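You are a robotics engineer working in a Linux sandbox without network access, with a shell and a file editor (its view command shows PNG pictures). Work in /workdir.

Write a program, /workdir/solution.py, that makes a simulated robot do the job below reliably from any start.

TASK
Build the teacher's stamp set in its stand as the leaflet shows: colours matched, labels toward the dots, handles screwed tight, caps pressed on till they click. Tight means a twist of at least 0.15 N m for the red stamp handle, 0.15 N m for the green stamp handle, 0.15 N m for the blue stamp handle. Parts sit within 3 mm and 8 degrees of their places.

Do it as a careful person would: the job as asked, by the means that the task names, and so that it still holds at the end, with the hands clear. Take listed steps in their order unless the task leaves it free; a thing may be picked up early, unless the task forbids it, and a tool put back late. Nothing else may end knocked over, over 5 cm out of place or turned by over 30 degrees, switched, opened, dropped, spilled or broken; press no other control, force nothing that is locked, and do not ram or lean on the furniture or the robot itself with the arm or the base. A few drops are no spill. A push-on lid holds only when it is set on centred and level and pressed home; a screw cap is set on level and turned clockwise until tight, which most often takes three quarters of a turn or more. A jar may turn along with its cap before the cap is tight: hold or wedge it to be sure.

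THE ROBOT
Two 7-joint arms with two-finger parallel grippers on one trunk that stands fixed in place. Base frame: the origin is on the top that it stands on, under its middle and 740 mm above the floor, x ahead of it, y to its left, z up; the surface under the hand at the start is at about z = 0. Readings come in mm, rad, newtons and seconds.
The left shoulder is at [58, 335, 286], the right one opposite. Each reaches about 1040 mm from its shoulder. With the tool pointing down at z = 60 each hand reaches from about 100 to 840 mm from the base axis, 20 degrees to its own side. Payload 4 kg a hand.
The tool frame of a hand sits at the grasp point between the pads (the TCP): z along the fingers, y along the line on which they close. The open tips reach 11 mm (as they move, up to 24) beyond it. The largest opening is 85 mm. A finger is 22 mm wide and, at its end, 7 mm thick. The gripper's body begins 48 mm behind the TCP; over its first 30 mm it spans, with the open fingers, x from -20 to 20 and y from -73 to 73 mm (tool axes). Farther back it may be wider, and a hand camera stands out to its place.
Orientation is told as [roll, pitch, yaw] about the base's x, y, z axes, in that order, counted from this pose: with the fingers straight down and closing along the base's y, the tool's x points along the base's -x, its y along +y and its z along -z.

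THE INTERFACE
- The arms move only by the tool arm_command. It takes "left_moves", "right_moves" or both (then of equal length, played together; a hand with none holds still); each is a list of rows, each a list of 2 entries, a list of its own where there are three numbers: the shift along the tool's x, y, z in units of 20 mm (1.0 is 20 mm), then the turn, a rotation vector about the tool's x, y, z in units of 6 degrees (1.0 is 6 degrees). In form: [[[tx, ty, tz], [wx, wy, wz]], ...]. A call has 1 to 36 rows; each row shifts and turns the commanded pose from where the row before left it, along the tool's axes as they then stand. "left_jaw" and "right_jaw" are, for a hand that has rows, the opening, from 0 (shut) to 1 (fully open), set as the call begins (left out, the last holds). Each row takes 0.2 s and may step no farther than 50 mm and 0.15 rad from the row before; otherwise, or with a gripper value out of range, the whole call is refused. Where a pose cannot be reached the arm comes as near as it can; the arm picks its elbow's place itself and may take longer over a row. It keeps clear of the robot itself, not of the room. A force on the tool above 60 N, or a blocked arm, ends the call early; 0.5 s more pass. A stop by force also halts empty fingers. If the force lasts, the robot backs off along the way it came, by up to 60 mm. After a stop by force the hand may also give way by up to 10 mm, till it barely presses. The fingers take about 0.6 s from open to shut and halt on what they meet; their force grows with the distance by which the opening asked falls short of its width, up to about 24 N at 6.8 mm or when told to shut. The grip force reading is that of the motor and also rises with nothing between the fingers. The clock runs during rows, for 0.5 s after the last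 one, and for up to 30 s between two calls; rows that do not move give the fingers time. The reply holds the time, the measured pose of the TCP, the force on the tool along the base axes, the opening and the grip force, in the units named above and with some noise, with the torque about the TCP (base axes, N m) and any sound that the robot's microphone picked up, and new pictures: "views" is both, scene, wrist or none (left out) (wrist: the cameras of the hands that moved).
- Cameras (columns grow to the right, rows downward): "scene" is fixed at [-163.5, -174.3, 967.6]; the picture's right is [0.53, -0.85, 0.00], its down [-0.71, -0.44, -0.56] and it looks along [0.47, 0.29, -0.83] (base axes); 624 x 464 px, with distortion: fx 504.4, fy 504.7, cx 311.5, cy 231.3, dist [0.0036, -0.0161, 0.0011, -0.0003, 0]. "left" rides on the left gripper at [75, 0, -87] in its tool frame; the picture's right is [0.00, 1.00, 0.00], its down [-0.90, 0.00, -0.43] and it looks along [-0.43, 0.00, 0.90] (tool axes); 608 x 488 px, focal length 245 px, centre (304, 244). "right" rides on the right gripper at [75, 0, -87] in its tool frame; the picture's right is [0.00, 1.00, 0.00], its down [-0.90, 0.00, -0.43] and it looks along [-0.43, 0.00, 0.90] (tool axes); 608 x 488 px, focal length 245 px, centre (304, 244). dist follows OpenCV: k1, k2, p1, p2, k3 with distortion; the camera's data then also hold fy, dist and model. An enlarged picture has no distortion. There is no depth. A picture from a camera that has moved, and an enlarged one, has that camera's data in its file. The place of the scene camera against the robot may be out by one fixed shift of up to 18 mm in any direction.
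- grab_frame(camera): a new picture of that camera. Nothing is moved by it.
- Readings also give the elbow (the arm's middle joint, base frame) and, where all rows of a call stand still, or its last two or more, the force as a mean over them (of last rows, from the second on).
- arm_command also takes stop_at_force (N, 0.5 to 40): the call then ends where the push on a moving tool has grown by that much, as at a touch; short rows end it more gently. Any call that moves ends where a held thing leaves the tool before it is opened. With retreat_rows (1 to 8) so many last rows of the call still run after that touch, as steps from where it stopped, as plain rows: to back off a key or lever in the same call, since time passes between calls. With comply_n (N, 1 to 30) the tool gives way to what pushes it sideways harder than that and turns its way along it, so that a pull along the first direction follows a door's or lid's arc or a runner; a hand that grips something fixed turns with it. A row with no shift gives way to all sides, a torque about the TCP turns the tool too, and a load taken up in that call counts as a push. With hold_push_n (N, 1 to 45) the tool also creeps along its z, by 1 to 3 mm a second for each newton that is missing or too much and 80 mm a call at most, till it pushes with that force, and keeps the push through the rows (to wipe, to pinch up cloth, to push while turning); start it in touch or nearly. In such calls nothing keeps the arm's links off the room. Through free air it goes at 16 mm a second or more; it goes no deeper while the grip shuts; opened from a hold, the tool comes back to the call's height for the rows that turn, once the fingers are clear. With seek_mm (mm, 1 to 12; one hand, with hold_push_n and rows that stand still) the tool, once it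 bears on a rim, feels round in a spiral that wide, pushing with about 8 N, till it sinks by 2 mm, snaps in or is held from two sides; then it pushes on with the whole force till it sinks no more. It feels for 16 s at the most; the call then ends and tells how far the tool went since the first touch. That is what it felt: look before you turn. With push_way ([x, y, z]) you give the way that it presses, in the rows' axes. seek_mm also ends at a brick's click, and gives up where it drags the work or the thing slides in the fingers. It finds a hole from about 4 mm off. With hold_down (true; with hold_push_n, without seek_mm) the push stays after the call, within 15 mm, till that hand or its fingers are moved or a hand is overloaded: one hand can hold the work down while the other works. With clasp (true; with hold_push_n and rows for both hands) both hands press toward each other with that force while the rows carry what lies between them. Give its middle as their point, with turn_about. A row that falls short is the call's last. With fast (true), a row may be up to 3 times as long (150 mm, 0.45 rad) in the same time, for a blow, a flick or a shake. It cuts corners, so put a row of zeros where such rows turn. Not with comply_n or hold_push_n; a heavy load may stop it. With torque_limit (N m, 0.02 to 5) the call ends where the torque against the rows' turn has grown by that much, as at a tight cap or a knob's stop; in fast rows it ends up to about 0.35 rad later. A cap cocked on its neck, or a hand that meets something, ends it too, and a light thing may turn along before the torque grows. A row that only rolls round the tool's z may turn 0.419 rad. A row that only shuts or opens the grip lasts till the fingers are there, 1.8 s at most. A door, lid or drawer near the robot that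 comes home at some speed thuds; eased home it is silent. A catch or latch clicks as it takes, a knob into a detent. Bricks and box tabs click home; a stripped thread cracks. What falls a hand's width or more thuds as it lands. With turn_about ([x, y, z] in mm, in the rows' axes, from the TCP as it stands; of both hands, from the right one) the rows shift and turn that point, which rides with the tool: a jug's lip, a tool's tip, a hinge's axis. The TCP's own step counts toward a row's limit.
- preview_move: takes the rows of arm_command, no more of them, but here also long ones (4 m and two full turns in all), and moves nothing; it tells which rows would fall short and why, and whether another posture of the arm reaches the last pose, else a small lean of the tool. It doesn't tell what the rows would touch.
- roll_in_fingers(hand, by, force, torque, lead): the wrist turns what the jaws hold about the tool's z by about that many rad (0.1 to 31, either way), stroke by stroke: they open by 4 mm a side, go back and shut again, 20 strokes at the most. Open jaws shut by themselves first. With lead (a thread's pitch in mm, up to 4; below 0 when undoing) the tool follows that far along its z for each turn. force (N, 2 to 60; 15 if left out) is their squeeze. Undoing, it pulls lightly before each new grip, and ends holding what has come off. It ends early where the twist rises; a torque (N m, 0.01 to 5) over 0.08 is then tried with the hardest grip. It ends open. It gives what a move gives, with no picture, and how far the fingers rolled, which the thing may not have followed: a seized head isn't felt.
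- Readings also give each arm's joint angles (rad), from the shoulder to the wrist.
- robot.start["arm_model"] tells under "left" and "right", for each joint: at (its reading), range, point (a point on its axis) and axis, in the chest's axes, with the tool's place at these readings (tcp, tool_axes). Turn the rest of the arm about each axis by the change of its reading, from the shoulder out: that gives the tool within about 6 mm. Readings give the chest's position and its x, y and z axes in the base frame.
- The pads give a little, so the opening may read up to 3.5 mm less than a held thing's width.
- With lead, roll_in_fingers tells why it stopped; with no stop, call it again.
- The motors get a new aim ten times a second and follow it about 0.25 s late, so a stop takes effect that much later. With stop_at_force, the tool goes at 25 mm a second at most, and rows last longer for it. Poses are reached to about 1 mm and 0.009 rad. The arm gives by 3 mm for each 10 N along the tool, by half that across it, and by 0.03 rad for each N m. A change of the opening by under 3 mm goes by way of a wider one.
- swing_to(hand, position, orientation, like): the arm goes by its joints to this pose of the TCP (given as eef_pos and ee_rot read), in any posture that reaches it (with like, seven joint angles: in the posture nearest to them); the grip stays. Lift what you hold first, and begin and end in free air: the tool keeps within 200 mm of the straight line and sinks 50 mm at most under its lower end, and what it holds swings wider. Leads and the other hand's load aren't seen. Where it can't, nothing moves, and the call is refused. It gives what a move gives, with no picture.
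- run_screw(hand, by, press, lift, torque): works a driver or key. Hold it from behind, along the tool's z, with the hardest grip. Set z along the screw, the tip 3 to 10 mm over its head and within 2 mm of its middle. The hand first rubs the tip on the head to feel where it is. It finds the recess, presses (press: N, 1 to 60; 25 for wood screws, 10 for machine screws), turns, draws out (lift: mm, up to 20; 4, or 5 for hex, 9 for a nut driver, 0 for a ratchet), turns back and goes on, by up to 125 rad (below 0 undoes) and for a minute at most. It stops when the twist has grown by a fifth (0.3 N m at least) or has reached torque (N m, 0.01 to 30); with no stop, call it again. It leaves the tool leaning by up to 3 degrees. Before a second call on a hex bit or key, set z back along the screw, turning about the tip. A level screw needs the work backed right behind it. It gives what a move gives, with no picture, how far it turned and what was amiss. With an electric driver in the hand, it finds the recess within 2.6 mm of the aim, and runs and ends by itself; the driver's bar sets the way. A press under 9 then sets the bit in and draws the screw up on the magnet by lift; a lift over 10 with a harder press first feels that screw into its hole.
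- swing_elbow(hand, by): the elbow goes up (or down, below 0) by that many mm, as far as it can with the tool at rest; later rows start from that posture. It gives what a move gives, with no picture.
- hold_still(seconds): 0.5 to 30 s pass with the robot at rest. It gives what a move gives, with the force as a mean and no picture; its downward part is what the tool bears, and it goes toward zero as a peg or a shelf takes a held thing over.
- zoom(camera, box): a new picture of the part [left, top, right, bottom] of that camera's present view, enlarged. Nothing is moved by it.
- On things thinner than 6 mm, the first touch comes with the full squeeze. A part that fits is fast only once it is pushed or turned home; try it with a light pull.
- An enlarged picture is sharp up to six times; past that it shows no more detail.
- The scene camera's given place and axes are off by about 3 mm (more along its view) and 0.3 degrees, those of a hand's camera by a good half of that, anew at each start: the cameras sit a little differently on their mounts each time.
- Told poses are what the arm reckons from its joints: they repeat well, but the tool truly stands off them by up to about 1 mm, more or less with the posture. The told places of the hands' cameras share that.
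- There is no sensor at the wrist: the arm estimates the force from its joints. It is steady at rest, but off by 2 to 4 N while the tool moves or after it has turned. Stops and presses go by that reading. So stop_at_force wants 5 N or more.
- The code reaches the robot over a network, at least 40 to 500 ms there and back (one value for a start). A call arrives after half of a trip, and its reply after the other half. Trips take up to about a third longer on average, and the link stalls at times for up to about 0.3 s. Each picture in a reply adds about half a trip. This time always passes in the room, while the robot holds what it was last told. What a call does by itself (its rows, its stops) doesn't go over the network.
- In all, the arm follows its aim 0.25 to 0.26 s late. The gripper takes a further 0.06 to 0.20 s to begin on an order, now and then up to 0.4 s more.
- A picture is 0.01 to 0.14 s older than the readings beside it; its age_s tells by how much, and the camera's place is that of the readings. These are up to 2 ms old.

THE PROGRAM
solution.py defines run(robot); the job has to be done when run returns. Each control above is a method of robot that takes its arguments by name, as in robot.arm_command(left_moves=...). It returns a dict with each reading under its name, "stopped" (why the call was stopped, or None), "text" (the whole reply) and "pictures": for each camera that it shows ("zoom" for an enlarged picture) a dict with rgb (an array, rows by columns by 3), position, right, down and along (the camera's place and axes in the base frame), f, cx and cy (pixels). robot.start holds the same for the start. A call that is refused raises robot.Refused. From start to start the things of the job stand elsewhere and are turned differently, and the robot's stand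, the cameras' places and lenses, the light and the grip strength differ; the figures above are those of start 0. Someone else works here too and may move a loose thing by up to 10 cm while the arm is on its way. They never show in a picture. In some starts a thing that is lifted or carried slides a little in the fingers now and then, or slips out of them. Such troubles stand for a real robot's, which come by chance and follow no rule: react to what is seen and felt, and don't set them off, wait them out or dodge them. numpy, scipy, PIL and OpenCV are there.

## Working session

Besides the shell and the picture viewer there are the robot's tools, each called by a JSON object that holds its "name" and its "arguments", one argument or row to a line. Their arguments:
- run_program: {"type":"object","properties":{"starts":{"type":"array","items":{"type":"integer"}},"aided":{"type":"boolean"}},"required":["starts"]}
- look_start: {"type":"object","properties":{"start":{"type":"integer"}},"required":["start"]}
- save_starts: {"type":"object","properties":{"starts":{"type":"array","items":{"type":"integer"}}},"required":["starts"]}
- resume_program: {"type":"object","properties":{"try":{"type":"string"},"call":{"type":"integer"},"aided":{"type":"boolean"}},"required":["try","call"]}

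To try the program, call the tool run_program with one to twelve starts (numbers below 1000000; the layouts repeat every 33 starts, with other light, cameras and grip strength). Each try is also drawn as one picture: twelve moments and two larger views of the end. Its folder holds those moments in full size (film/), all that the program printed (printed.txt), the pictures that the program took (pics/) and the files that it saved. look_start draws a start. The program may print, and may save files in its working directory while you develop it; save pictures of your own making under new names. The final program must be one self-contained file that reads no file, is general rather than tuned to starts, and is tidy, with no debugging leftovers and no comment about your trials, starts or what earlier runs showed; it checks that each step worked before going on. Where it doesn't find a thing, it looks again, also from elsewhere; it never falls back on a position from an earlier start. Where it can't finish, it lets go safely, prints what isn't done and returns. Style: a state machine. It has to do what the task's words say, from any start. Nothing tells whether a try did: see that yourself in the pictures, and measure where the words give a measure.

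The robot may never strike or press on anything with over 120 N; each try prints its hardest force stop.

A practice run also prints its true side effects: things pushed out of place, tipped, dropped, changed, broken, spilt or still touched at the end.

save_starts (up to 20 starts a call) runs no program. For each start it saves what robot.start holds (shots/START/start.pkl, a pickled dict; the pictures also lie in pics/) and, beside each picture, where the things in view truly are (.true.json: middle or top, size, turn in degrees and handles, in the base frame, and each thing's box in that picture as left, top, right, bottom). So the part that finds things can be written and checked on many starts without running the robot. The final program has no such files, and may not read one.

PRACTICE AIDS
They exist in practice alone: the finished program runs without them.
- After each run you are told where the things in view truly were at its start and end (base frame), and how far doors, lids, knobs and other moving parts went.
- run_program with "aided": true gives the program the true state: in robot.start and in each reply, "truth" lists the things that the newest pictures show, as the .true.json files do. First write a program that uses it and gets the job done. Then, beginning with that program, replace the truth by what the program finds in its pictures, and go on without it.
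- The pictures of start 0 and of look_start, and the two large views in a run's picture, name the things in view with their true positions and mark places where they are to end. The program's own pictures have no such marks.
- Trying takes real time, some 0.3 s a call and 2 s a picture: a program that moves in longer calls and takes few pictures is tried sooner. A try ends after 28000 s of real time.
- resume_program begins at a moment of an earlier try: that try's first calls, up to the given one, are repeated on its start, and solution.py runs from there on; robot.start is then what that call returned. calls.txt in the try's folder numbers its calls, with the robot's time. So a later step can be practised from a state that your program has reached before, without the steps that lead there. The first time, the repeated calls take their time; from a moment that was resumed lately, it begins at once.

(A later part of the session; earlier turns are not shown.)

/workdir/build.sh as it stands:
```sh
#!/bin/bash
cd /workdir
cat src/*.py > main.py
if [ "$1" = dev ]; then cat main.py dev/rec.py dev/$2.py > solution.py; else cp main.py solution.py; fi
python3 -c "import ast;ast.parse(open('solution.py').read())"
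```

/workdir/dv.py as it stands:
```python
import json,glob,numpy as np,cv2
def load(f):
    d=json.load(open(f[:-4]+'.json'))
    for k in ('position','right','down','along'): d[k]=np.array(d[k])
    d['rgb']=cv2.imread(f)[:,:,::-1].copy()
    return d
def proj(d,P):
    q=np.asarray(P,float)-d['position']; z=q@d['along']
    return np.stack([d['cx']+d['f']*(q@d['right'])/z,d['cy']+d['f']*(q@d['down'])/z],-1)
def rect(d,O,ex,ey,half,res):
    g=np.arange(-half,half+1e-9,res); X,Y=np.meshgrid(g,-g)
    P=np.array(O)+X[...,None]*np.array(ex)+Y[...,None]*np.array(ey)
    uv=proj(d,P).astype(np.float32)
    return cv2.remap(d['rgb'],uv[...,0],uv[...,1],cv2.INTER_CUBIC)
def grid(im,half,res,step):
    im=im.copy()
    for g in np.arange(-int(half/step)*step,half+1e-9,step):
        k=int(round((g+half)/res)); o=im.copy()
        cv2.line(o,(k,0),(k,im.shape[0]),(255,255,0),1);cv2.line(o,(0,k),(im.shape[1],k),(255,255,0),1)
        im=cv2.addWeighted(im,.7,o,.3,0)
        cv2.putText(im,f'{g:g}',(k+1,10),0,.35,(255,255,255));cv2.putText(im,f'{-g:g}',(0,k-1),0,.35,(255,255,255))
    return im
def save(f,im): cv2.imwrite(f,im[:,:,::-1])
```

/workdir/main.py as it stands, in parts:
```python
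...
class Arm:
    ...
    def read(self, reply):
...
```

```bash
cd /workdir && cat src/80_job.py dev/log.py dev/rec.py; cat ol.py
```

```text
# ----------------------------------------------------------------------------------------------------- the job

STEPS = [Part(colour, kind) for kind in (DIE, MOUNT, HANDLE, CAP) for colour in ("blue", "green", "red")]
STEPS.append(Part("purple", PAD))
STATIONS = [(10, 380.0), (55, 380.0)]
FAR_STATIONS = [(-35, 380.0), (10, 590.0)]
SURVEY_HEIGHT = 345.0
TOUCH = 7.0
TIGHT = 0.3
MOST_SURVEYS = 4
MOST_ATTEMPTS = 14


class Job:
    """The state machine. Each state is a method that gives the next state, or None at the end."""

    def __init__(self, robot):
        self.arms = [Arm(robot, "right"), Arm(robot, "left")]
        self.world = World()
        self.planner = Planner(self.world, self.arms)
        self.arm = None      # the arm at work
        self.part = None     # the part at hand
        self.lying = None    # its pose where it was found
        self.clutter = None  # points of the things around it
        self.grip = None     # its pose in the tool frame while it is held
        self.tries = Counter()

    def run(self):
        state = self.survey
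        while state:
            state = state()

    # Moves and looks that the states share

    def count(self, what):
        """Counts a try at something for the part at hand. Gives how many went before."""
        self.tries[self.part, what] += 1
        return self.tries[self.part, what] - 1

    def load(self):
        return None if self.grip is None else apply(self.grip, self.part.kind.points)

    def held(self):
        return self.arm.pose @ self.grip

    def travel(self, goal, onward=()):
        path = self.planner.route(self.arm, goal, self.load(), onward)
        return path is not None and self.arm.move(path, opening=FULL_OPENING if self.grip is None else None, still=1)

    def use(self, arm):
        """Sends the other arm to rest before an arm begins."""
        if self.arm not in (None, arm):
            self.travel(self.planner.rests[self.arm])
        self.arm = arm

    def withdraw(self):
        """Back along the fingers and up out of everything."""
        arm = self.arm
        clear = arm.aim if self.grip is None else shifted(arm.aim, 14.0 * UP)
        low = backed(clear, BACK_OFF)
        return arm.move([clear, low, self.planner.lifted(low, hand_boxes(arm.opening, self.load()))])

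    def let_go(self):
        self.arm.set_fingers(min(self.arm.opening + 10.0, FULL_OPENING))
        self.grip = None
        self.withdraw()

    def visit(self, point, slant, whim, wish=None, onward=lambda T: [T]):
        """Goes where an empty hand sees a point. Gives the poses that it can go on through, or None."""
        def cost(arm, T):
            return 0.6 * (arm is not self.arm) + (wish(arm, T) if wish else 0.0)

        for arm, T in itertools.islice(self.planner.viewpoints(point, self.arms, slant, whim, cost), 8):
            self.use(arm)
            if self.travel(onward(T)[0], onward(T)[1:]):
                return onward(T)
        return None

    def stereo(self, poses, at=None, reach=0.0):
        views = [self.arm.look(at, reach)]
        for T in poses[1:]:
            self.arm.move([T], still=1)
            views.append(self.arm.look(at, reach))
        return views

    def covers(self, view):
        """What hides the stand: the parts in it and the one in the hand."""
        held = [] if self.grip is None else [apply(view.tool, 1.1 * self.load())]
        return self.world.placed_solids() + held

    def track_stand(self, views, reach=170.0):
        """Measures the stand anew, and seeks it within a reach if it was moved. False if it isn't found."""
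        world = self.world
        before = world.stand
        if before is not None:
            world.stand, quality = fit_stand(views, before, self.covers)
            if quality > 0.6 and gap(before, world.stand)[0] < 12.0:
                return True
        results = []
        for world.stand in guess_stands(views, (400.0, 0.0) if before is None else before[:2, 3], reach):
            results.append(fit_stand(views, world.stand, self.covers, (9.0, 6.0, 4.0, 3.0)))
        stand, quality = max(results, key=lambda result: result[1])
        world.stand = stand if quality > 0.52 else before
        return quality > 0.52

    def measure_grip(self):
        """Measures how the part lies between the fingers. False if the picture doesn't show it clearly."""
        view = self.arm.look(apply(self.held(), self.part.kind.middle), 44.0)
        T, doubt = follow(view, self.part, view.tool @ self.grip, [6.0, 0.4, 6.0, 0.01, 0.2, 0.01], (14.0, 6.0, 3.0))
        if doubt < 0.9:
            self.grip = inverse(view.tool) @ T
        return doubt < 0.9

    def lost(self):
        """Whether the part has left the fingers; if so, it is to be sought below them."""
        arm = self.arm
        arm.move(still=1)
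        if arm.opening > np.ptp(self.load()[:, 1]) - 7.0:
            return False
        self.world.hints.append(Hint(self.part.colour, arm.pose[:3, 3] * [1, 1, 0] + 12.0 * UP, kind=self.part.kind))
        self.grip = None
        self.withdraw()
        return True

    # States

    def survey(self):
        """Looks over the whole table for the stand, the obstacles and the parts."""
        world, planner = self.world, self.planner
        before = self.tries["survey"]
        self.tries["survey"] += 1
        if before == MOST_SURVEYS:
            return self.finish
        world.hints = []
        if not before:
            for arm in self.arms:
                arm.move([shifted(arm.aim, UP * max(0.0, SURVEY_HEIGHT - arm.aim[2, 3]))])
                planner.rests[arm] = arm.station(np.radians(10), 380.0, SURVEY_HEIGHT, -np.pi / 2)
            for self.arm in self.arms:
                self.travel(planner.rests[self.arm])
        views, twist = [], (-np.pi / 2, np.pi / 2, 0.0, -0.8)[before]
        for arm in self.arms[::-1]:
            for bearing, radius in STATIONS + FAR_STATIONS:
                T = arm.station(np.radians(bearing), radius, SURVEY_HEIGHT, twist)
                if (bearing, radius) in STATIONS or planner.over_table(arm, T):
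                    self.use(arm)
                    if self.travel(triangle(T)[0], triangle(T)[1:]):
                        station = self.stereo(triangle(T))
                        arm.camera.tables += [table_colour(view.rgb) for view in station]
                        world.add_station(station)
                        views.append(station[0])
        planner.choose_rests()
        for self.arm in self.arms:
            self.travel(planner.rests[self.arm])
        if not views or not self.track_stand(views, 560.0):
            return self.survey
        return self.find if self.part else self.calibrate

    def calibrate(self):
        """Rolls each hand above the stand, to learn where its camera truly sits."""
        world = self.world
        for arm in self.arms:
            self.use(arm)
            views = []
            for twist, height in ((-2.0, 230.0), (-0.7, 170.0), (0.7, 230.0), (2.0, 170.0))[::-int(arm.inward) * -1]:
                poses = [arm.joined(world.stand[:3, 3] + (height + more) * UP, np.zeros(3), twist) for more in (0, 60, 120)]
                obstacles = self.planner.surroundings(arm)
                clear = [T for T in poses
                         if np.isfinite(arm.strain(T)) and room(arm, T, hand_boxes(FULL_OPENING), obstacles) > 15.0]
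                if clear and self.travel(clear[0]):
                    views.append(arm.look())
            if len(views) >= 3 and self.track_stand(views):
                stand, quality = fit_stand(views, world.stand, widths=(5.0, 3.0, 2.0, 1.5), camera=arm.camera)
                if quality > 0.6:
                    world.stand = stand
                else:
                    arm.camera.fix = np.eye(4)
        return self.next_part

    def next_part(self):
        left = [part for part in STEPS if part not in self.world.placed]
        self.part = left[0] if left else None
        return self.find if left else self.finish

    def find(self):
        """Looks closely at the likeliest place of the part, and measures it and what lies around it."""
        world, part = self.world, self.part
        hint = world.best_hint(part)
        if hint is None:
            return self.survey
        hint.visits += 1
        place = part.place(world.stand)[:3, 3]

        def handiness(arm, _):
            strains = [arm.strain(arm.joined(point + 30.0 * UP, np.zeros(3), 0.0)) for point in (hint.point, place)]
            return min(strains[0], 2.0) + 0.5 * min(strains[1], 2.0) + np.linalg.norm(hint.point - arm.shoulder) / 400.0

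        poses = self.visit(hint.point, 0.1, 1.5 * (hint.visits - 1), handiness, triangle)
        if poses is None:
            return self.find
        views = self.stereo(poses, hint.point, 100.0)
        sightings = []
        for point, outlines in matched_patches(views, part.colour):
            if world.may_be_loose(part.colour, point):
                seen = world.hint_at(part.colour, point)
                if np.mean([outline.free for outline in outlines]) > 0.7:
                    found, T, doubt = identify(point, outlines, part.colour)
                    if doubt < 1.0:
                        seen.kind, seen.point = found.kind, apply(T, found.kind.middle)
                        sightings += [(doubt, T, seen)] if found == part else []
        if not sightings:
            hint.kind = None if hint.kind is part.kind else hint.kind
            world.add_hints(self.arm.look())
            return self.find
        _, self.lying, seen = min(sightings, key=lambda sighting: sighting[0])
        seen.visits = 0
        self.lying = settled(part.kind, self.lying)
        pixels, points = edge_points(views, 135.0)
        own = views[0].drawn([apply(self.lying, solid) for solid in part.kind.solids], 7)
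        self.clutter = thinned(points[~own[pixels[:, 1], pixels[:, 0]] & (points[:, 2] > 2.5)], 3.0, 6)
        if self.count("pick") == MOST_ATTEMPTS:
            return self.finish
        return self.read_label if part.kind is MOUNT and tilt_of(self.lying) < 0.8 else self.pick

    def look_at_label(self, T, whim):
        """Looks at a long side of the mount at a pose. Gives the side of its label, or 0."""
        middle = apply(T, MOUNT.middle)

        def frontal(arm, tool):
            return 12.0 * max(0.0, 0.4 - abs(unit(apply(tool, arm.camera.mount[:3, 3]) - middle) @ T[:3, 1]))

        if not self.visit(middle, 0.5, whim, frontal):
            return 0
        view = self.arm.look(middle, 45.0)
        T, doubt = follow(view, self.part, T, [2.0, 2.0, 2.0, 0.02, 0.02, 0.02], (6.0, 3.0))
        return label_side(view, self.part, T) if doubt < 1.2 else 0

    def read_label(self):
        """Turns the mount's frame so that the label is on its -y side, as it must be in the stand's."""
        side = self.look_at_label(self.lying, 1.5 * self.count("label"))
        if side > 0:
            self.lying = self.lying @ pose(rotation=yawed(np.pi))
        return self.pick if side else self.find

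    def pick(self):
        """Takes the part up."""
        part, planner = self.part, self.planner
        failed = self.tries[part, "failed pick"]
        grasps = planner.grasps(part, self.lying, self.clutter, self.arm, 0.5 - 1.0 * min(failed, 4), 0.8 * failed)
        for grasp in itertools.islice(grasps, 16):
            self.use(grasp.arm)
            T = self.lying @ grasp.frame
            high = planner.lifted(backed(T, BACK_OFF), hand_boxes(grasp.width))
            if self.travel(high, [backed(T, BACK_OFF), T]):
                break
        else:
            self.count("failed pick")
            return self.find
        arm = self.arm
        view = arm.look(apply(self.lying, part.kind.middle), 50.0)
        now, doubt = follow(view, part, self.lying, [3.0, 3.0, 1.0, 0.01, 0.01, 0.02], (9.0, 4.0))
        if doubt > 1.3 or gap(now, self.lying)[0] > 6.0:
            self.count("failed pick")
            return self.find
        T = shifted(T, (apply(now, part.kind.middle) - apply(self.lying, part.kind.middle)) * [1, 1, 0])
        arm.move([backed(T, BACK_OFF)], opening=grasp.width + grasp.slack, still=2)
        arm.move([T], stop_at_force=TOUCH)
        if gap(arm.pose, T)[0] < 3.5:
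            arm.set_fingers(0.0)
            if -4.5 < arm.opening - grasp.width < 2.5:
                self.world.hints.remove(self.world.hint_at(part.colour, apply(self.lying, part.kind.middle)))
                self.grip = inverse(grasp.frame)
                self.withdraw()
                return self.check_grip
            arm.set_fingers(grasp.width + grasp.slack)
        self.withdraw()
        self.count("failed pick")
        return self.find

    def sits_straight(self):
        """Whether the part is so held that upright fingers can set it in."""
        return self.grip[2, 2] < -np.cos(0.14) and abs(apply(self.grip, self.part.kind.waist * UP)[0]) < 9.0

    def check_grip(self):
        if self.lost():
            return self.find
        self.measure_grip()
        return self.carry if self.sits_straight() else self.set_down

    def set_down(self):
        """Puts the held part on the bare table, to take it again in a better way."""
        arm, part = self.arm, self.part
        for spot in itertools.islice(self.planner.spots(arm, part, self.grip), 0, 120, 5):
            T = spot @ inverse(self.grip)
            high = self.planner.lifted(T, hand_boxes(arm.opening, self.load()))
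            arrived = self.travel(high, [T, backed(T, BACK_OFF)])
            if self.lost():
                return self.find
            if arrived:
                break
        else:
            return self.finish
        self.measure_grip()
        T = spot @ inverse(self.grip)
        arm.move([shifted(T, 30.0 * UP)])
        arm.move([shifted(T, 5.0 * UP)], stop_at_force=TOUCH) and arm.move([shifted(T, -4.0 * UP)], step=2.0, stop_at_force=TOUCH)
        self.world.hints.append(Hint(part.colour, apply(self.held(), part.kind.middle), kind=part.kind))
        self.let_go()
        return self.find

    def carry(self):
        """Brings the part above its place, and measures the stand and the grip there."""
        arm, part, world, planner = self.arm, self.part, self.world, self.planner
        before = self.count("carry")
        if before % 4 == 3:
            return self.set_down
        _, goal = planner.fitting(arm, part, inverse(self.grip), arm.opening, planner.fitting_obstacles(arm))
        if goal is None:
            return self.set_down
        T, local, stand = goal @ inverse(self.grip), inverse(world.stand) @ goal, world.stand
        arrived = False
        for aside, rise in ((-35.0, 95.0), (0.0, 95.0), (25.0, 130.0), (0.0, 170.0))[before % 4:]:
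            hover = planner.lifted(shifted(T @ pose([aside, 0.0, 0.0]), rise * UP), hand_boxes(arm.opening, self.load()))
            clear = room(arm, hover, hand_boxes(arm.opening, self.load()), planner.surroundings(arm)) > 10.0
            arrived = clear and self.travel(hover, [shifted(T, rise * UP), T])
            if self.lost():
                return self.find
            if arrived:
                break
        if not arrived:
            return self.set_down
        if not self.track_stand([arm.look()]) or gap(stand, world.stand)[0] > 10.0 or not self.measure_grip():
            return self.carry
        self.goal = world.stand @ local
        return self.set_in if self.sits_straight() else self.set_down

    def set_in(self):
        """Lowers the part into its place, feeling for the way in if it bears on a rim."""
        arm, kind = self.arm, self.part.kind
        T = self.goal @ inverse(self.grip)
        arm.heard = []
        over = shifted(T, UP * (kind.entry + 5.0 - kind.seat))
        arm.move([pose([*T[:2, 3], arm.aim[2, 3]], T[:3, :3]), shifted(over, 20.0 * UP)])
        if self.lost():
            return self.find
        arm.move([over], stop_at_force=TOUCH)
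        for _ in range(3):
            arm.move([shifted(arm.aim, UP * (kind.rest - 3.0 - self.held()[2, 3]))], step=3.0, stop_at_force=TOUCH)
            height = self.held()[2, 3]
            if height < kind.rest + 2.5 or height > kind.entry + 3.0:
                break
            arm.move(still=5, hold_push_n=9.0, seek_mm=3.0)
            if not kind.rest + 2.5 < self.held()[2, 3] < height - 2.0:
                break
        if self.lost():
            return self.find
        if self.held()[2, 3] > kind.rest + 2.5:
            self.withdraw()
            return self.carry
        return self.screw if kind is HANDLE else self.press if kind is CAP else self.release

    def screw(self):
        """Turns the handle down its stud until it is tight."""
        arm = self.arm
        foot = self.held()[:3, 3]
        arm.set_fingers(arm.opening + 10.0)
        self.grip = None
        height = HANDLE.rest + HANDLE.waist - HANDLE.bite + tip_reach(29.0)
        arm.move([arm.joined([*foot[:2], height], np.zeros(3), arm.present_twist())], still=1)
        rolled = 0.0
        while rolled < 40.0:
            rolled += arm.roll(24.0, force=20.0, torque=TIGHT, lead=1.0)
            if arm.stopped:
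                break
        self.withdraw()
        return self.verify

    def press(self):
        """Pushes the cap on until it clicks."""
        arm = self.arm
        for push in (16.0, 24.0):
            if not arm.heard:
                arm.move(still=6, hold_push_n=push)
        return self.release

    def release(self):
        self.let_go()
        return self.verify

    def verify(self):
        """Checks in a picture that the part is in its place."""
        self.world.placed.append(self.part)
        return self.next_part

    def finish(self):
        """Takes the hands clear and tells what isn't done."""
        if self.grip is not None:
            self.let_go()
        self.travel(self.planner.rests[self.arm])
        left = [str(part) for part in STEPS if part not in self.world.placed]
        print("Not done: " + ", ".join(left) if left else "The stamp set is built.")
        return None


def run(robot):
    Job(robot).run()


import traceback


def _f(T):
    return f"({T[0,3]:.1f},{T[1,3]:.1f},{T[2,3]:.1f} yaw {np.degrees(yaw_of(T)):.1f} tilt {np.degrees(tilt_of(T)):.1f})"


def _instrument(job, rec):
    g = globals(); out = open('log.txt', 'w', buffering=1); truth = {}
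    def now():
        for n, kw, r in rec.calls[::-1]:
            if 'clock' in r: return r['clock']
    def L(*a): print(f"[{len(rec.calls)-1} {now():.0f}s {time.time()-rec.t0:.0f}r]", *a, file=out)
    def tr(part):
        name = 'stamp stand' if part is None else 'small ink pad' if part.kind is PAD else f"{part.colour} picture cap" if part.kind is CAP else f"{part.colour} stamp {part.kind.name}"
        for n, kw, r in rec.calls[::-1][:3]:
            for t in r.get('truth') or []:
                if t['name'] == name: return f"TRUE {t['centre']} yaw {t.get('yaw')} tilt {t.get('tilt')} z {t.get('foot_top_z')}"
        return ''
    def wrap(owner, name, show):
        f = owner[name] if isinstance(owner, dict) else getattr(owner, name)
        def w(*a, **k):
            r = f(*a, **k); s = show(r, *a, **k)
            if s: L('   ', name, s)
            return r
        owner.__setitem__(name, w) if isinstance(owner, dict) else setattr(owner, name, w)
    def mid(part, T): return np.round(apply(T, [0, 0, part.kind.points[:, 2].max() / 2]), 1)
    wrap(g, 'identify', lambda r, *a, **k: f"{r[0]} {_f(r[1])} mid {mid(r[0], r[1])} doubt {r[2]:.2f} {tr(r[0])}")
    wrap(g, 'follow', lambda r, v, part, T, *a: f"{_f(r[0])} mid {mid(part, r[0])} moved {np.round(v.tool[:3,:3].T @ (mid(part, r[0]) - mid(part, T)), 1)} {np.degrees(gap(T, r[0])[1]):.1f}deg doubt {r[1]:.2f} {tr(part)}")
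    wrap(g, 'fit_stand', lambda r, *a, **k: f"{_f(r[0])} q {r[1]:.2f} {tr(None)}" + (f" fix {np.round(k['camera'].fix[:3,3],2)} {np.round(np.degrees(turn_vector(k['camera'].fix[:3,:3])),2)}" if k.get('camera') else ''))
    wrap(g, 'label_side', lambda r, *a: f"{r}")
    wrap(Arm, 'in_reach', lambda r, arm, path: '' if r else f"{arm.side} NO goal {np.round(path[-1][:3,3])} {rec.calls[-1][2]['text'][:260] if rec.calls[-1][0]=='preview_move' else 'refused'}")
    wrap(Planner, 'route', lambda r, p, arm, goal, *a: '' if r else f"{arm.side} NONE to {np.round(goal[:3,3])} lean {np.round(arm.split(goal)[0],2)} twist {arm.split(goal)[1]:.2f}")
    def mv(r, arm, path=(), **k):
        rep = rec.calls[-1][2]
        if r and not any(x in k for x in ('stop_at_force', 'hold_push_n')) and k.get('opening') != 0.0 and 'heard' not in rep['text']: return ''
        return (f"{arm.side} {({a: b for a, b in k.items() if a not in ('step', 'still')})} at {np.round(arm.pose[:3,3],1)} " + (f"off {np.round(arm.pose[:3,3]-path[-1][:3,3],1)} " if len(path) else '') +
                f"open {arm.opening} F {rep[arm.side+'_contact_force']} " + (f"foot {np.round(job.held()[:3,3],1)} " if job.grip is not None else '') + f"{(arm.stopped or '')[:70]} {[l for l in rep['text'].splitlines() if 'heard' in l] or ''}")
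    wrap(Arm, 'move', mv)
    wrap(Arm, 'roll', lambda r, arm, *a, **k: f"{r} {arm.stopped} strokes {rec.calls[-1][2].get('strokes')} at {np.round(arm.pose[:3,3],1)}")
    for name in EXTRA_WRAPS: wrap(g, name, lambda r, *a, **k: str(r)[:200])
    return L


EXTRA_WRAPS = []


def run(robot):
    rec = Rec(robot); job = Job(rec); L = _instrument(job, rec)
    state = job.survey
    try:
        while state:
            L(state.__name__, job.part or '', job.arm.side if job.arm else '')
            state = HOOK(job, state) or state
            state = state()
        L('end')
    except Exception:
        L(traceback.format_exc()); print('CRASH', traceback.format_exc()[-300:])
    rec.dump()


def HOOK(job, state):
    return None


import pickle, sys, time


class Rec:
    """dev: records every call and reply"""
    def __init__(s, robot):
        s.r = robot; s.start = robot.start; s.Refused = robot.Refused; s.calls = []; s.t0 = time.time()
        s.calls.append(('start', {}, s.slim(robot.start)))
    def slim(s, rep):
        d = dict(rep); d['pictures'] = {k: {a: b for a, b in v.items() if a != 'rgb'} for k, v in rep.get('pictures', {}).items()}
        return d
    def __getattr__(s, name):
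        f = getattr(s.r, name)
        def g(**kw):
            t = time.time(); rep = f(**kw)
            d = s.slim(rep); d['real'] = time.time() - t
            s.calls.append((name, kw, d)); return rep
        return g
    def dump(s):
        pickle.dump(s.calls, open('calls.pkl', 'wb'))
"""offline loader"""
import pickle,glob,os,json,numpy as np,cv2,subprocess
from dv import load,save
import main as M
def run_views(d):
    calls=pickle.load(open(d+'/calls.pkl','rb'))
    st=calls[0][2]; cams={}
    def tool(r,s): return M.pose(r[s+'_eef_pos'],M.Rotation.from_euler('xyz',r[s+'_ee_rot']).as_matrix()@M.TOOL_DOWN)
    for s in ('left','right'): cams[s]=M.Camera(load(f'{d}/pics/000_{s}.png'),tool(st,s))
    files=sorted(f for f in glob.glob(d+'/pics/*.png') if not os.path.basename(f).startswith('000'))
    out=[]; k=0; op={s:st[s+'_opening'] for s in cams}; truth={}
    for t in st.get('truth',[]):
        if 'yaw' in t: truth[t['name']]=t
    for i,(n,kw,r) in enumerate(calls[1:],1):
        for s in cams: op[s]=r.get(s+'_opening',op[s])
        for t in r.get('truth',[]) or []:
            if 'yaw' in t: truth[t['name']]=t
        for name in r['pictures']:
            f=files[k]; k+=1
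            s=kw['camera'] if name=='zoom' else name
            p=load(f); v=M.View(p,cams[s],op[s]); v.side=s; v.zoomed=name=='zoom'; v.file=f; v.call=i; v.truth=dict(truth); out.append(v)
    return out,cams,truth,calls
```

```bash
cd /workdir && ./build.sh dev log && python3 -c "
import main as M, ast, builtins
src=open('main.py').read(); tree=ast.parse(src)
names=set(dir(M))|set(dir(builtins))
import symtable
def walk(t):
    for s in t.get_symbols():
        if s.is_global() and s.is_referenced() and s.get_name() not in names: print(t.get_name(), s.get_name())
    for c in t.get_children(): walk(c)
walk(symtable.symtable(src,'main.py','exec'))
print('ok')
"
```

```text
top a
top kind
top colour
ok
```

{"name": "run_program", "arguments": {
  "starts": [0,4],
  "aided": true
}}

```text
start 0: the program ran to its end; ended at 1485 s after 852 calls; force stops 0; side effects: none; picture: runs/010_start0/film.png
truly, at the start (base frame, mm): stamp stand middle [311.0, 146.0, 15.0], turned -110.0 degrees; red stamp die middle [348.0, 305.0, 21.0], turned -8.0 degrees; red stamp mount middle [211.0, -40.0, 14.0], turned -112.0 degrees; green stamp die middle [153.0, 69.0, 21.0], turned -109.0 degrees; green stamp mount middle [124.0, -131.0, 10.0], turned -150.0 degrees; blue stamp die middle [103.0, -17.0, 21.0], turned 176.0 degrees; blue stamp mount middle [492.0, -143.0, 10.0], turned -159.0 degrees; small ink pad middle [201.0, 441.0, 18.0], turned 29.0 degrees; red stamp handle middle [312.0, 407.0, 34.0], turned 16.0 degrees; red picture cap middle [507.0, 449.0, 6.0], turned -9.0 degrees; green stamp handle middle [272.0, 305.0, 26.0], turned 0.0 degrees; green picture cap middle [525.0, 536.0, 6.0], turned 137.0 degrees; blue stamp handle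 middle [194.0, 616.0, 26.0], turned -119.0 degrees; blue picture cap middle [206.0, 336.0, 6.0], turned 123.0 degrees; stamp set leaflet middle [550.0, 196.0, 133.0], turned -89.0 degrees; die tray middle [305.0, -65.0, 6.0], turned 0.0 degrees
truly, at the end (base frame, mm): stamp stand middle [317.0, 138.0, 15.0], turned -110.0 degrees; red stamp mount middle [380.0, 161.0, 44.0], turned -110.0 degrees; green stamp mount middle [352.0, 81.0, 44.0], turned -109.0 degrees; blue stamp die middle [377.0, 275.0, 21.0], turned 175.0 degrees; blue stamp mount middle [377.0, 275.0, 22.0], turned 175.0 degrees; small ink pad middle [201.0, 441.0, 18.0], turned 29.0 degrees; red stamp handle middle [312.0, 407.0, 34.0], turned 16.0 degrees; red picture cap middle [507.0, 449.0, 6.0], turned -9.0 degrees; green stamp handle middle [272.0, 305.0, 26.0], turned 0.0 degrees; green picture cap middle [525.0, 536.0, 6.0], turned 137.0 degrees; blue stamp handle middle [377.0, 275.0, 60.0], turned -176.0 degrees; blue picture cap middle [206.0, 336.0, 6.0], turned 123.0 degrees; blue printed t-shirt middle [365.0, -287.0, 37.0], its own corners (two of the hem, then the upper outer ends) [[285.0, -295.0, 6.0], [358.0, -278.0, 5.0], [411.0, -387.0, 5.0], [309.0, -217.0, 5.0]], the middle of its top edge [457.0, -311.0, 6.0], 20% lying open; shirt tub middle [370.0, -300.0, 45.0], turned -90.0 degrees; handle board middle [300.0, 450.0, 10.0], turned -90.0 degrees
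truly, parts that move: copier power switch turns from 0 (shut) to 50 (open) degrees: 50 at the start, 50 to 50 on the way, 50 at the end
Not done: blue handle, green handle, red handle, blue cap, green cap, red cap, ink pad

start 4: the program ran to its end; ended at 2441 s after 1510 calls; force stops 0; side effects: none; picture: runs/010_start4/film.png
truly, at the start (base frame, mm): stamp stand middle [323.0, 211.0, 15.0], turned 9.0 degrees; red stamp die middle [148.0, 54.0, 21.0], turned 155.0 degrees; red stamp mount middle [500.0, -117.0, 10.0], turned -125.0 degrees; green stamp die middle [164.0, 142.0, 21.0], turned 29.0 degrees; green stamp mount middle [398.0, 54.0, 10.0], turned 123.0 degrees; blue stamp die middle [88.0, -105.0, 21.0], turned -161.0 degrees; blue stamp mount middle [316.0, 66.0, 10.0], turned -137.0 degrees; small ink pad middle [179.0, 307.0, 11.0], turned 115.0 degrees; red stamp handle middle [154.0, 234.0, 26.0], turned 112.0 degrees; red picture cap middle [370.0, 408.0, 14.0], turned -68.0 degrees; green stamp handle middle [461.0, 583.0, 26.0], turned 100.0 degrees; green picture cap middle [176.0, 451.0, 6.0], turned -58.0 degrees; blue stamp handle middle [366.0, 620.0, 26.0], turned 31.0 degrees; blue picture cap middle [283.0, 583.0, 6.0], turned 87.0 degrees; die tray middle [305.0, -65.0, 6.0], turned 0.0 degrees; stamp set leaflet middle [545.0, 199.0, 133.0], turned -91.0 degrees
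truly, at the end (base frame, mm): stamp stand middle [323.0, 210.0, 15.0], turned 8.0 degrees; red stamp die middle [-57.0, 229.0, 21.0], turned 92.0 degrees; red stamp mount middle [500.0, -117.0, 10.0], turned -125.0 degrees; green stamp die middle [356.0, 268.0, 43.0], turned -172.0 degrees; green stamp mount middle [398.0, 54.0, 10.0], turned 123.0 degrees; blue stamp die middle [286.0, 173.0, 43.0], turned -172.0 degrees; blue stamp mount middle [316.0, 66.0, 10.0], turned -137.0 degrees; small ink pad middle [179.0, 307.0, 11.0], turned 115.0 degrees; red stamp handle middle [154.0, 234.0, 26.0], turned 112.0 degrees; red picture cap middle [370.0, 408.0, 14.0], turned -68.0 degrees; green stamp handle middle [461.0, 583.0, 26.0], turned 100.0 degrees; green picture cap middle [176.0, 451.0, 6.0], turned -58.0 degrees; blue stamp handle middle [366.0, 620.0, 26.0], turned 31.0 degrees; blue picture cap middle [283.0, 583.0, 6.0], turned 87.0 degrees; blue printed t-shirt middle [365.0, -287.0, 37.0], its own corners (two of the hem, then the upper outer ends) [[285.0, -295.0, 6.0], [358.0, -278.0, 5.0], [411.0, -387.0, 5.0], [309.0, -217.0, 5.0]], the middle of its top edge [457.0, -311.0, 6.0], 20% lying open; shirt tub middle [370.0, -300.0, 45.0], turned -90.0 degrees
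truly, parts that move: copier power switch turns from 0 (shut) to 50 (open) degrees: 50 at the start, 50 to 50 on the way, 50 at the end
Not done: red die, blue mount, green mount, red mount, blue handle, green handle, red handle, blue cap, green cap, red cap, ink pad
```

```bash
cd /workdir && wc -l runs/010_start*/log.txt && cut -c1-230 runs/010_start0/log.txt | head -130
```

```text
  300 runs/010_start0/log.txt
  453 runs/010_start4/log.txt
  753 total
[0 0s 0r] survey  
[41 57s 68r]     fit_stand (310.0,147.3,0.0 yaw -109.8 tilt 0.0) q 0.56 TRUE [311.0, 146.0, 15.0] yaw -110.0 tilt 0 z [0.0, 30.0]
[41 57s 68r]     fit_stand (311.6,143.4,0.0 yaw -20.1 tilt 0.0) q 0.22 TRUE [311.0, 146.0, 15.0] yaw -110.0 tilt 0 z [0.0, 30.0]
[41 57s 68r]     fit_stand (310.4,147.7,0.0 yaw 70.0 tilt 0.0) q 0.29 TRUE [311.0, 146.0, 15.0] yaw -110.0 tilt 0 z [0.0, 30.0]
[41 57s 68r]     fit_stand (313.7,148.5,0.0 yaw 160.9 tilt 0.0) q 0.26 TRUE [311.0, 146.0, 15.0] yaw -110.0 tilt 0 z [0.0, 30.0]
[41 57s 68r] calibrate  left
[55 78s 89r]     fit_stand (309.9,147.1,0.0 yaw -109.8 tilt 0.0) q 0.45 TRUE [311.0, 146.0, 15.0] yaw -110.0 tilt 0 z [0.0, 30.0]
[55 78s 90r]     fit_stand (309.8,146.8,0.0 yaw -109.7 tilt 0.0) q 0.75 TRUE [311.0, 146.0, 15.0] yaw -110.0 tilt 0 z [0.0, 30.0]
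[55 78s 90r]     fit_stand (312.9,143.3,0.0 yaw -20.1 tilt 0.0) q 0.23 TRUE [311.0, 146.0, 15.0] yaw -110.0 tilt 0 z [0.0, 30.0]
[55 78s 90r]     fit_stand (309.7,147.1,0.0 yaw 70.3 tilt 0.0) q 0.39 TRUE [311.0, 146.0, 15.0] yaw -110.0 tilt 0 z [0.0, 30.0]
[55 78s 90r]     fit_stand (314.9,148.4,0.0 yaw 160.7 tilt 0.0) q 0.24 TRUE [311.0, 146.0, 15.0] yaw -110.0 tilt 0 z [0.0, 30.0]
[55 78s 90r]     fit_stand (310.3,146.8,0.0 yaw -109.7 tilt 0.0) q 0.80 TRUE [311.0, 146.0, 15.0] yaw -110.0 tilt 0 z [0.0, 30.0] fix [-0.71  0.08 -0.15] [ 0.31  0.1  -0.01]
[70 105s 114r]     fit_stand (310.4,146.5,0.0 yaw -109.9 tilt 0.0) q 0.71 TRUE [311.0, 146.0, 15.0] yaw -110.0 tilt 0 z [0.0, 30.0]
[70 105s 114r]     fit_stand (310.4,146.3,0.0 yaw -110.0 tilt 0.0) q 0.78 TRUE [311.0, 146.0, 15.0] yaw -110.0 tilt 0 z [0.0, 30.0] fix [-0.53  0.59 -2.01] [0.03 0.21 0.15]
[70 105s 114r] next_part  left
[70 105s 114r] find blue die left
[77 114s 128r]     identify blue die (100.7,-16.0,-3.5 yaw -4.3 tilt 6.3) mid [102.8 -16.9  16.8] doubt 0.82 TRUE [103.0, -17.0, 21.0] yaw 176.0 tilt 0 z [0.0, 41.0]
[77 114s 132r] pick blue die left
[83 136s 155r]     follow (99.3,-15.9,-5.2 yaw -4.0 tilt 5.9) mid [101.3 -16.6  15.2] moved [-1.4 -0.1  1.7] 0.6deg doubt 0.24 TRUE [103.0, -17.0, 21.0] yaw 176.0 tilt 0 z [0.0, 41.0]
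[85 141s 160r]     move right {'stop_at_force': 7.0} at [103.3 -17.   30.9] off [0.6 0.3 0.9] open 44.5 F [-0.5, 0.0, -1.4]  
[86 142s 162r]     move right {'opening': 0.0} at [103.3 -17.   31.2] open 30.4 F [-1.8, -0.9, -0.9]  
[87 144s 165r] check_grip blue die right
[89 145s 169r]     follow (105.4,-17.8,76.5 yaw -4.3 tilt 1.2) mid [105.1 -18.1  97. ] moved [-0.1 -0.7 -0.8] 6.7deg doubt 0.24 TRUE [108.0, -19.0, 99.0] yaw 176.0 tilt 0 z [78.0, 119.0]
[89 145s 169r] carry blue die right
[93 150s 177r]     fit_stand (309.7,146.5,0.0 yaw -109.7 tilt 0.0) q 0.67 TRUE [311.0, 146.0, 15.0] yaw -110.0 tilt 0 z [0.0, 30.0]
[94 150s 179r]     follow (282.5,163.0,121.8 yaw 70.3 tilt 1.0) mid [282.2 162.9 142.3] moved [-0.3 -0.1  0.6] 1.0deg doubt 0.50 TRUE [284.0, 164.0, 144.0] yaw -110.0 tilt 1 z [123.0, 165.0]
[94 150s 179r] set_in blue die right
[97 156s 184r]     move right {'stop_at_force': 7.0} at [294.9 198.1  67.5] off [-0.6 -0.1 -0.9] open 30.4 F [1.0, 0.2, 1.5] foot [293.2 196.8  34.1]  
[98 158s 186r]     move right {'stop_at_force': 7.0} at [295.  198.3  58.7] off [-0.5  0.1  5.4] open 30.1 F [-1.4, 0.0, 0.6] foot [293.3 197.   25.3] stopped in row 6 (right hand): the force on the tool changed by as muc 
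[99 170s 203r]     move right {'hold_push_n': 9.0, 'seek_mm': 3.0} at [302.3 188.7  55.1] open 30.1 F [-1.0, 1.6, 5.4] foot [301.2 187.9  21.6]  
[100 171s 205r] release blue die right
[102 175s 208r] verify blue die right
[102 175s 208r] next_part blue die right
[102 175s 208r] find green die right
[109 183s 219r]     identify green die (151.7,67.0,-3.2 yaw 70.8 tilt 9.0) mid [152.7  70.   17.1] doubt 1.15 TRUE [153.0, 69.0, 21.0] yaw -109.0 tilt 0 z [0.0, 41.0]
[110 183s 221r] find green die right
[117 192s 230r]     identify green handle (271.4,306.0,1.0 yaw 178.3 tilt 0.3) mid [271.3 306.   27. ] doubt 0.26 TRUE [272.0, 305.0, 26.0] yaw 0.0 tilt 0 z [0.0, 52.0]
[118 192s 232r] find green die right
[127 213s 257r]     identify green mount (122.7,-131.4,-1.7 yaw 30.0 tilt 3.0) mid [ 123.1 -131.1    7.8] doubt 0.36 TRUE [124.0, -131.0, 10.0] yaw -150.0 tilt 0 z [0.0, 19.0]
[128 213s 259r] find green die left
[137 232s 280r]     identify green die (152.1,67.2,-3.3 yaw 70.8 tilt 8.3) mid [152.8  70.1  17. ] doubt 1.09 TRUE [153.0, 69.0, 21.0] yaw -109.0 tilt 0 z [0.0, 41.0]
[138 232s 282r] find green die right
[147 252s 300r]     identify green mount (122.7,-130.9,-1.9 yaw 29.8 tilt 2.6) mid [ 123.1 -130.8    7.6] doubt 0.37 TRUE [124.0, -131.0, 10.0] yaw -150.0 tilt 0 z [0.0, 19.0]
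[148 252s 301r] find green die left
[155 263s 312r]     identify green mount (122.4,-130.4,-1.9 yaw 29.7 tilt 2.5) mid [ 122.7 -130.7    7.6] doubt 0.23 TRUE [124.0, -131.0, 10.0] yaw -150.0 tilt 0 z [0.0, 19.0]
[156 263s 313r] find green die left
[163 273s 323r]     identify green die (152.0,69.4,-3.0 yaw 70.0 tilt 2.7) mid [152.7  68.8  17.4] doubt 0.64 TRUE [153.0, 69.0, 21.0] yaw -109.0 tilt 0 z [0.0, 41.0]
[163 273s 326r] pick green die left
[169 292s 340r]     follow (151.6,67.3,-4.1 yaw 70.7 tilt 0.1) mid [151.7  67.3  16.4] moved [-1.9  0.1  1.1] 0.7deg doubt 0.16 TRUE [153.0, 69.0, 21.0] yaw -109.0 tilt 0 z [0.0, 41.0]
[171 297s 343r]     move right {'stop_at_force': 7.0} at [151.9  67.5  31.3] off [0.3 0.2 0.6] open 44.5 F [1.1, -0.9, 0.6]  
[172 299s 345r]     move right {'opening': 0.0} at [152.   67.6  31.8] open 30.1 F [-0.2, -0.3, -0.7]  
[173 301s 347r] check_grip green die right
[175 302s 351r]     follow (151.7,67.6,75.7 yaw 70.5 tilt 0.9) mid [151.4  67.4  96.2] moved [ 0.8 -0.4  0.1] 0.8deg doubt 0.22 TRUE [153.0, 69.0, 98.0] yaw -110.0 tilt 0 z [78.0, 119.0]
[175 302s 351r] carry green die right
[179 306s 359r]     fit_stand (316.2,138.6,0.0 yaw -110.0 tilt 0.0) q 0.93 TRUE [317.0, 138.0, 15.0] yaw -110.0 tilt 0 z [0.0, 30.0]
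[179 306s 359r] carry green die right
[183 309s 363r]     fit_stand (316.2,138.5,0.0 yaw -110.0 tilt 0.0) q 0.93 TRUE [317.0, 138.0, 15.0] yaw -110.0 tilt 0 z [0.0, 30.0]
[184 309s 364r]     follow (350.2,80.4,116.7 yaw 70.6 tilt 0.9) mid [350.1  80.7 137.2] moved [-0.4  0.1  1.3] 1.4deg doubt 0.54 TRUE [352.0, 82.0, 141.0] yaw -110.0 tilt 0 z [120.0, 161.0]
[184 309s 364r] set_in green die right
[187 314s 369r]     move right {'stop_at_force': 7.0} at [351.6  80.4  71.1] off [ 0.6 -0.2  1.1] open 30.1 F [-1.1, 0.0, 1.5] foot [351.5  81.1  36.1]  
[188 316s 372r]     move right {'stop_at_force': 7.0} at [351.7  81.3  61.4] off [0.7 0.7 8.4] open 30.1 F [0.3, -0.5, 0.7] foot [351.8  82.2  26.4] stopped in row 6 (right hand): the force on the tool changed by as muc 
[189 329s 401r]     move right {'hold_push_n': 9.0, 'seek_mm': 3.0} at [349.6  78.5  58.9] open 30.1 F [0.9, 0.2, -0.1] foot [349.7  78.7  23.8] stopped in row 5 (right hand): it sank and bears again, or is held fro 
[190 330s 404r] release green die right
[192 334s 408r] verify green die right
[192 334s 408r] next_part green die right
[192 334s 408r] find red die right
[201 349s 428r]     identify red die (347.2,302.9,-3.1 yaw -8.1 tilt 6.8) mid [347.5 305.3  17.3] doubt 1.03 TRUE [348.0, 305.0, 21.0] yaw -8.0 tilt 0 z [0.0, 41.0]
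[202 349s 432r] find red die left
[209 357s 444r]     identify red handle (312.0,405.0,7.2 yaw -12.5 tilt 2.1) mid [311.7 405.9  33.1] doubt 0.57 TRUE [312.0, 407.0, 34.0] yaw 16.0 tilt 0 z [8.0, 60.0]
[209 357s 445r]     identify red die (348.6,305.5,-1.3 yaw 172.3 tilt 29.4) mid [345.8 295.8  16.5] doubt 1.88 TRUE [348.0, 305.0, 21.0] yaw -8.0 tilt 0 z [0.0, 41.0]
[210 357s 447r] find red die left
[217 369s 460r]     identify red mount (209.2,-40.3,2.5 yaw 67.7 tilt 3.8) mid [209.7 -39.9  12. ] doubt 0.46 TRUE [211.0, -40.0, 14.0] yaw -112.0 tilt 0 z [4.0, 23.0]
[218 369s 463r] find red die left
[225 378s 473r]     identify red die (346.9,302.9,-3.3 yaw 172.1 tilt 7.0) mid [347.3 305.4  17.1] doubt 0.97 TRUE [348.0, 305.0, 21.0] yaw -8.0 tilt 0 z [0.0, 41.0]
[225 378s 476r] pick red die left
[230 393s 491r]     follow (346.5,303.1,-4.1 yaw 171.6 tilt 7.2) mid [347.  305.7  16.3] moved [ 0.1 -0.3  0.8] 0.6deg doubt 0.29 TRUE [348.0, 305.0, 21.0] yaw -8.0 tilt 0 z [0.0, 41.0]
[232 398s 493r]     move right {'stop_at_force': 7.0} at [346.1 301.2  28.6] off [-0.4 -0.9  0.1] open 51.2 F [-0.7, 1.0, 1.4]  
[233 400s 496r]     move right {'opening': 0.0} at [346.4 301.2  28.5] open 44.0 F [-1.6, 1.4, 1.3]  
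[234 402s 498r] check_grip red die right
[236 402s 500r]     follow (345.2,296.6,83.4 yaw 171.6 tilt 7.0) mid [345.2 299.1 103.8] moved [ 2.1 -0.6 -2.2] 1.2deg doubt 0.15 TRUE [346.0, 299.0, 105.0] yaw -8.0 tilt 0 z [84.0, 125.0]
[236 402s 500r] set_down red die right
[240 407s 508r]     follow (87.9,153.8,78.2 yaw -179.4 tilt 3.0) mid [ 87.8 154.9  98.7] moved [ 0.  -0.1  2.3] 3.0deg doubt 0.26 TRUE [89.0, 154.0, 102.0] yaw 1.0 tilt 7 z [79.0, 125.0]
[242 411s 513r]     move right {'stop_at_force': 7.0} at [ 88.8 147.3  35.1] off [ 0.1 -1.3 -0.4] open 44.0 F [-0.4, 0.1, 0.7] foot [ 88.1 154.7   4.6]  
[243 413s 515r]     move right {'stop_at_force': 7.0} at [ 88.6 148.1  29.4] off [-0.1 -0.5  2.9] open 44.0 F [0.2, -0.8, 4.5] foot [ 87.9 155.6  -1.1]  
[245 416s 519r] find red die right
[252 423s 528r]     identify red die (87.3,155.8,-2.1 yaw 0.1 tilt 6.6) mid [ 87.3 158.1  18.3] doubt 0.85 TRUE [88.0, 157.0, 21.0] yaw 0.0 tilt 0 z [0.0, 41.0]
[252 423s 531r] pick red die right
[255 431s 538r]     follow (90.5,155.7,-6.0 yaw -0.4 tilt 5.3) mid [ 90.5 157.6  14.4] moved [-3.2 -0.   3.9] 1.4deg doubt 0.52 TRUE [88.0, 157.0, 21.0] yaw 0.0 tilt 0 z [0.0, 41.0]
[257 435s 541r]     move right {'stop_at_force': 7.0} at [ 91.2 159.1  30.6] off [ 0.8 -0.2 -0.8] open 44.8 F [-0.5, 1.1, 1.3]  
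[258 437s 543r]     move right {'opening': 0.0} at [ 90.2 158.9  31.2] open 30.7 F [0.6, 0.3, -0.2]  
[259 439s 545r] check_grip red die right
[261 440s 548r]     follow (88.4,161.9,74.9 yaw -0.1 tilt 9.0) mid [ 91.2 163.5  95.1] moved [-0.8 -0.3 -1.1] 7.9deg doubt 0.50 TRUE [88.0, 163.0, 96.0] yaw 0.0 tilt 0 z [76.0, 117.0]
[261 440s 548r] carry red die right
[265 446s 556r]     fit_stand (316.0,137.7,0.0 yaw -109.9 tilt 0.0) q 0.75 TRUE [317.0, 137.0, 15.0] yaw -110.0 tilt 0 z [0.0, 30.0]
[266 446s 557r]     follow (365.7,124.7,119.5 yaw -109.9 tilt 9.6) mid [367.  127.9 139.7] moved [ 2.3 -0.1  0.8] 9.5deg doubt 0.52 TRUE [369.0, 130.0, 141.0] yaw -110.0 tilt 8 z [117.0, 164.0]
[266 446s 557r] set_in red die right
[269 451s 561r]     move right {'stop_at_force': 7.0} at [379.9 157.4  68.5] off [ 0.5 -0.1  0.1] open 30.1 F [0.6, 1.4, -0.8] foot [379.8 159.4  35.1]  
[270 453s 563r]     move right {'stop_at_force': 7.0} at [380.  157.1  61.7] off [ 0.6 -0.4  9.5] open 30.1 F [-0.8, -3.2, 2.0] foot [379.9 159.1  28.3] stopped in row 5 (right hand): the force on the tool changed by as muc 
[271 462s 574r]     move right {'hold_push_n': 9.0, 'seek_mm': 3.0} at [379.5 157.   54.3] open 30.1 F [0.1, -0.8, 2.4] foot [379.4 158.4  20.9] stopped in row 5 (right hand): it sank and bears again, or is held fro 
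[272 463s 576r] release red die right
[274 467s 579r] verify red die right
[274 467s 579r] next_part red die right
[274 467s 579r] find blue mount right
[281 476s 593r]     identify blue mount (491.5,-143.3,-1.2 yaw 20.7 tilt 2.8) mid [ 491.8 -143.     8.3] doubt 0.53 TRUE [492.0, -143.0, 10.0] yaw -159.0 tilt 0 z [0.0, 19.0]
[281 476s 595r] read_label blue mount right
[284 482s 603r]     follow (491.9,-144.6,-3.0 yaw 20.9 tilt 0.8) mid [ 491.8 -144.8    6.5] moved [-1.8  0.2  1.8] 0.8deg doubt 0.11 TRUE [492.0, -143.0, 10.0] yaw -159.0 tilt 0 z [0.0, 19.0]
[284 482s 603r]     label_side 1.0
[284 482s 603r] pick blue mount right
[287 485s 607r]     follow (492.4,-144.1,-2.0 yaw -159.4 tilt 0.2) mid [ 492.4 -144.1    7.5] moved [-1.2  0.2  0.8] 0.2deg doubt 0.16 TRUE [492.0, -143.0, 10.0] yaw -159.0 tilt 0 z [0.0, 19.0]
[289 490s 615r]     move right {'stop_at_force': 7.0} at [ 492.  -144.2   24.7] off [-0.4 -0.1 -0.9] open 66.4 F [-0.5, -1.9, -0.2]  
[290 492s 617r]     move right {'opening': 0.0} at [ 491.9 -144.3   25.1] open 52.0 F [0.2, -1.4, -0.2]  
[291 493s 620r] check_grip blue mount right
[293 494s 623r]     follow (490.5,-143.9,72.8 yaw -159.0 tilt 1.2) mid [ 490.3 -144.    82.3] moved [ 0.8 -0.3 -0.9] 1.1deg doubt 0.48 TRUE [491.0, -143.0, 83.0] yaw -159.0 tilt 0 z [73.0, 92.0]
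[293 494s 623r] carry blue mount right
[297 499s 630r]     fit_stand (316.6,138.5,0.0 yaw -109.4 tilt 0.0) q 0.78 TRUE [317.0, 138.0, 15.0] yaw -110.0 tilt 0 z [0.0, 30.0]
[298 499s 633r]     follow (331.2,176.7,136.1 yaw -111.0 tilt 5.7) mid [330.3 176.9 145.5] moved [ 2.7  0.3 -6.7] 5.6deg doubt 0.97 TRUE [333.0, 176.0, 139.0] yaw -110.0 tilt 1 z [129.0, 149.0]
[298 499s 633r] carry blue mount right
[302 503s 639r]     fit_stand (317.5,137.6,0.0 yaw -109.9 tilt 0.0) q 0.74 TRUE [317.0, 138.0, 15.0] yaw -110.0 tilt 0 z [0.0, 30.0]
[303 503s 642r]     follow (299.6,187.4,129.5 yaw -109.5 tilt 1.5) mid [299.6 187.6 139. ] moved [ 0.1 -0.1  0. ] 1.8deg doubt 0.47 TRUE [300.0, 188.0, 139.0] yaw -110.0 tilt 1 z [130.0, 149.0]
[303 503s 642r] set_in blue mount right
[306 507s 646r]     move right {'stop_at_force': 7.0} at [302.2 188.1  94. ] off [-0.5  0.1  0.2] open 52.0 F [0.1, 1.7, 1.2] foot [301.3 188.1  68.2]  
[307 511s 651r]     move right {'stop_at_force': 7.0} at [302.6 188.7  59.1] off [-0.1  0.7  2.4] open 52.0 F [0.3, -1.3, 5.3] foot [301.7 188.7  33.3]  
[308 512s 652r] release blue mount right
[310 516s 658r] verify blue mount right
[310 516s 658r] next_part blue mount right
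[310 516s 658r] find green mount right
[319 536s 685r]     identify green mount (122.9,-131.8,-1.7 yaw 30.1 tilt 4.2) mid [ 123.3 -131.2    7.8] doubt 0.53 TRUE [124.0, -131.0, 10.0] yaw -150.0 tilt 0 z [0.0, 19.0]
[319 536s 688r] read_label green mount left
[322 544s 696r]     follow (122.6,-130.2,-2.7 yaw 29.9 tilt 1.4) mid [ 122.5 -130.     6.8] moved [-1.4 -0.1  1. ] 3.7deg doubt 0.12 TRUE [124.0, -131.0, 10.0] yaw -150.0 tilt 0 z [0.0, 19.0]
[322 544s 696r]     label_side 1.0
```

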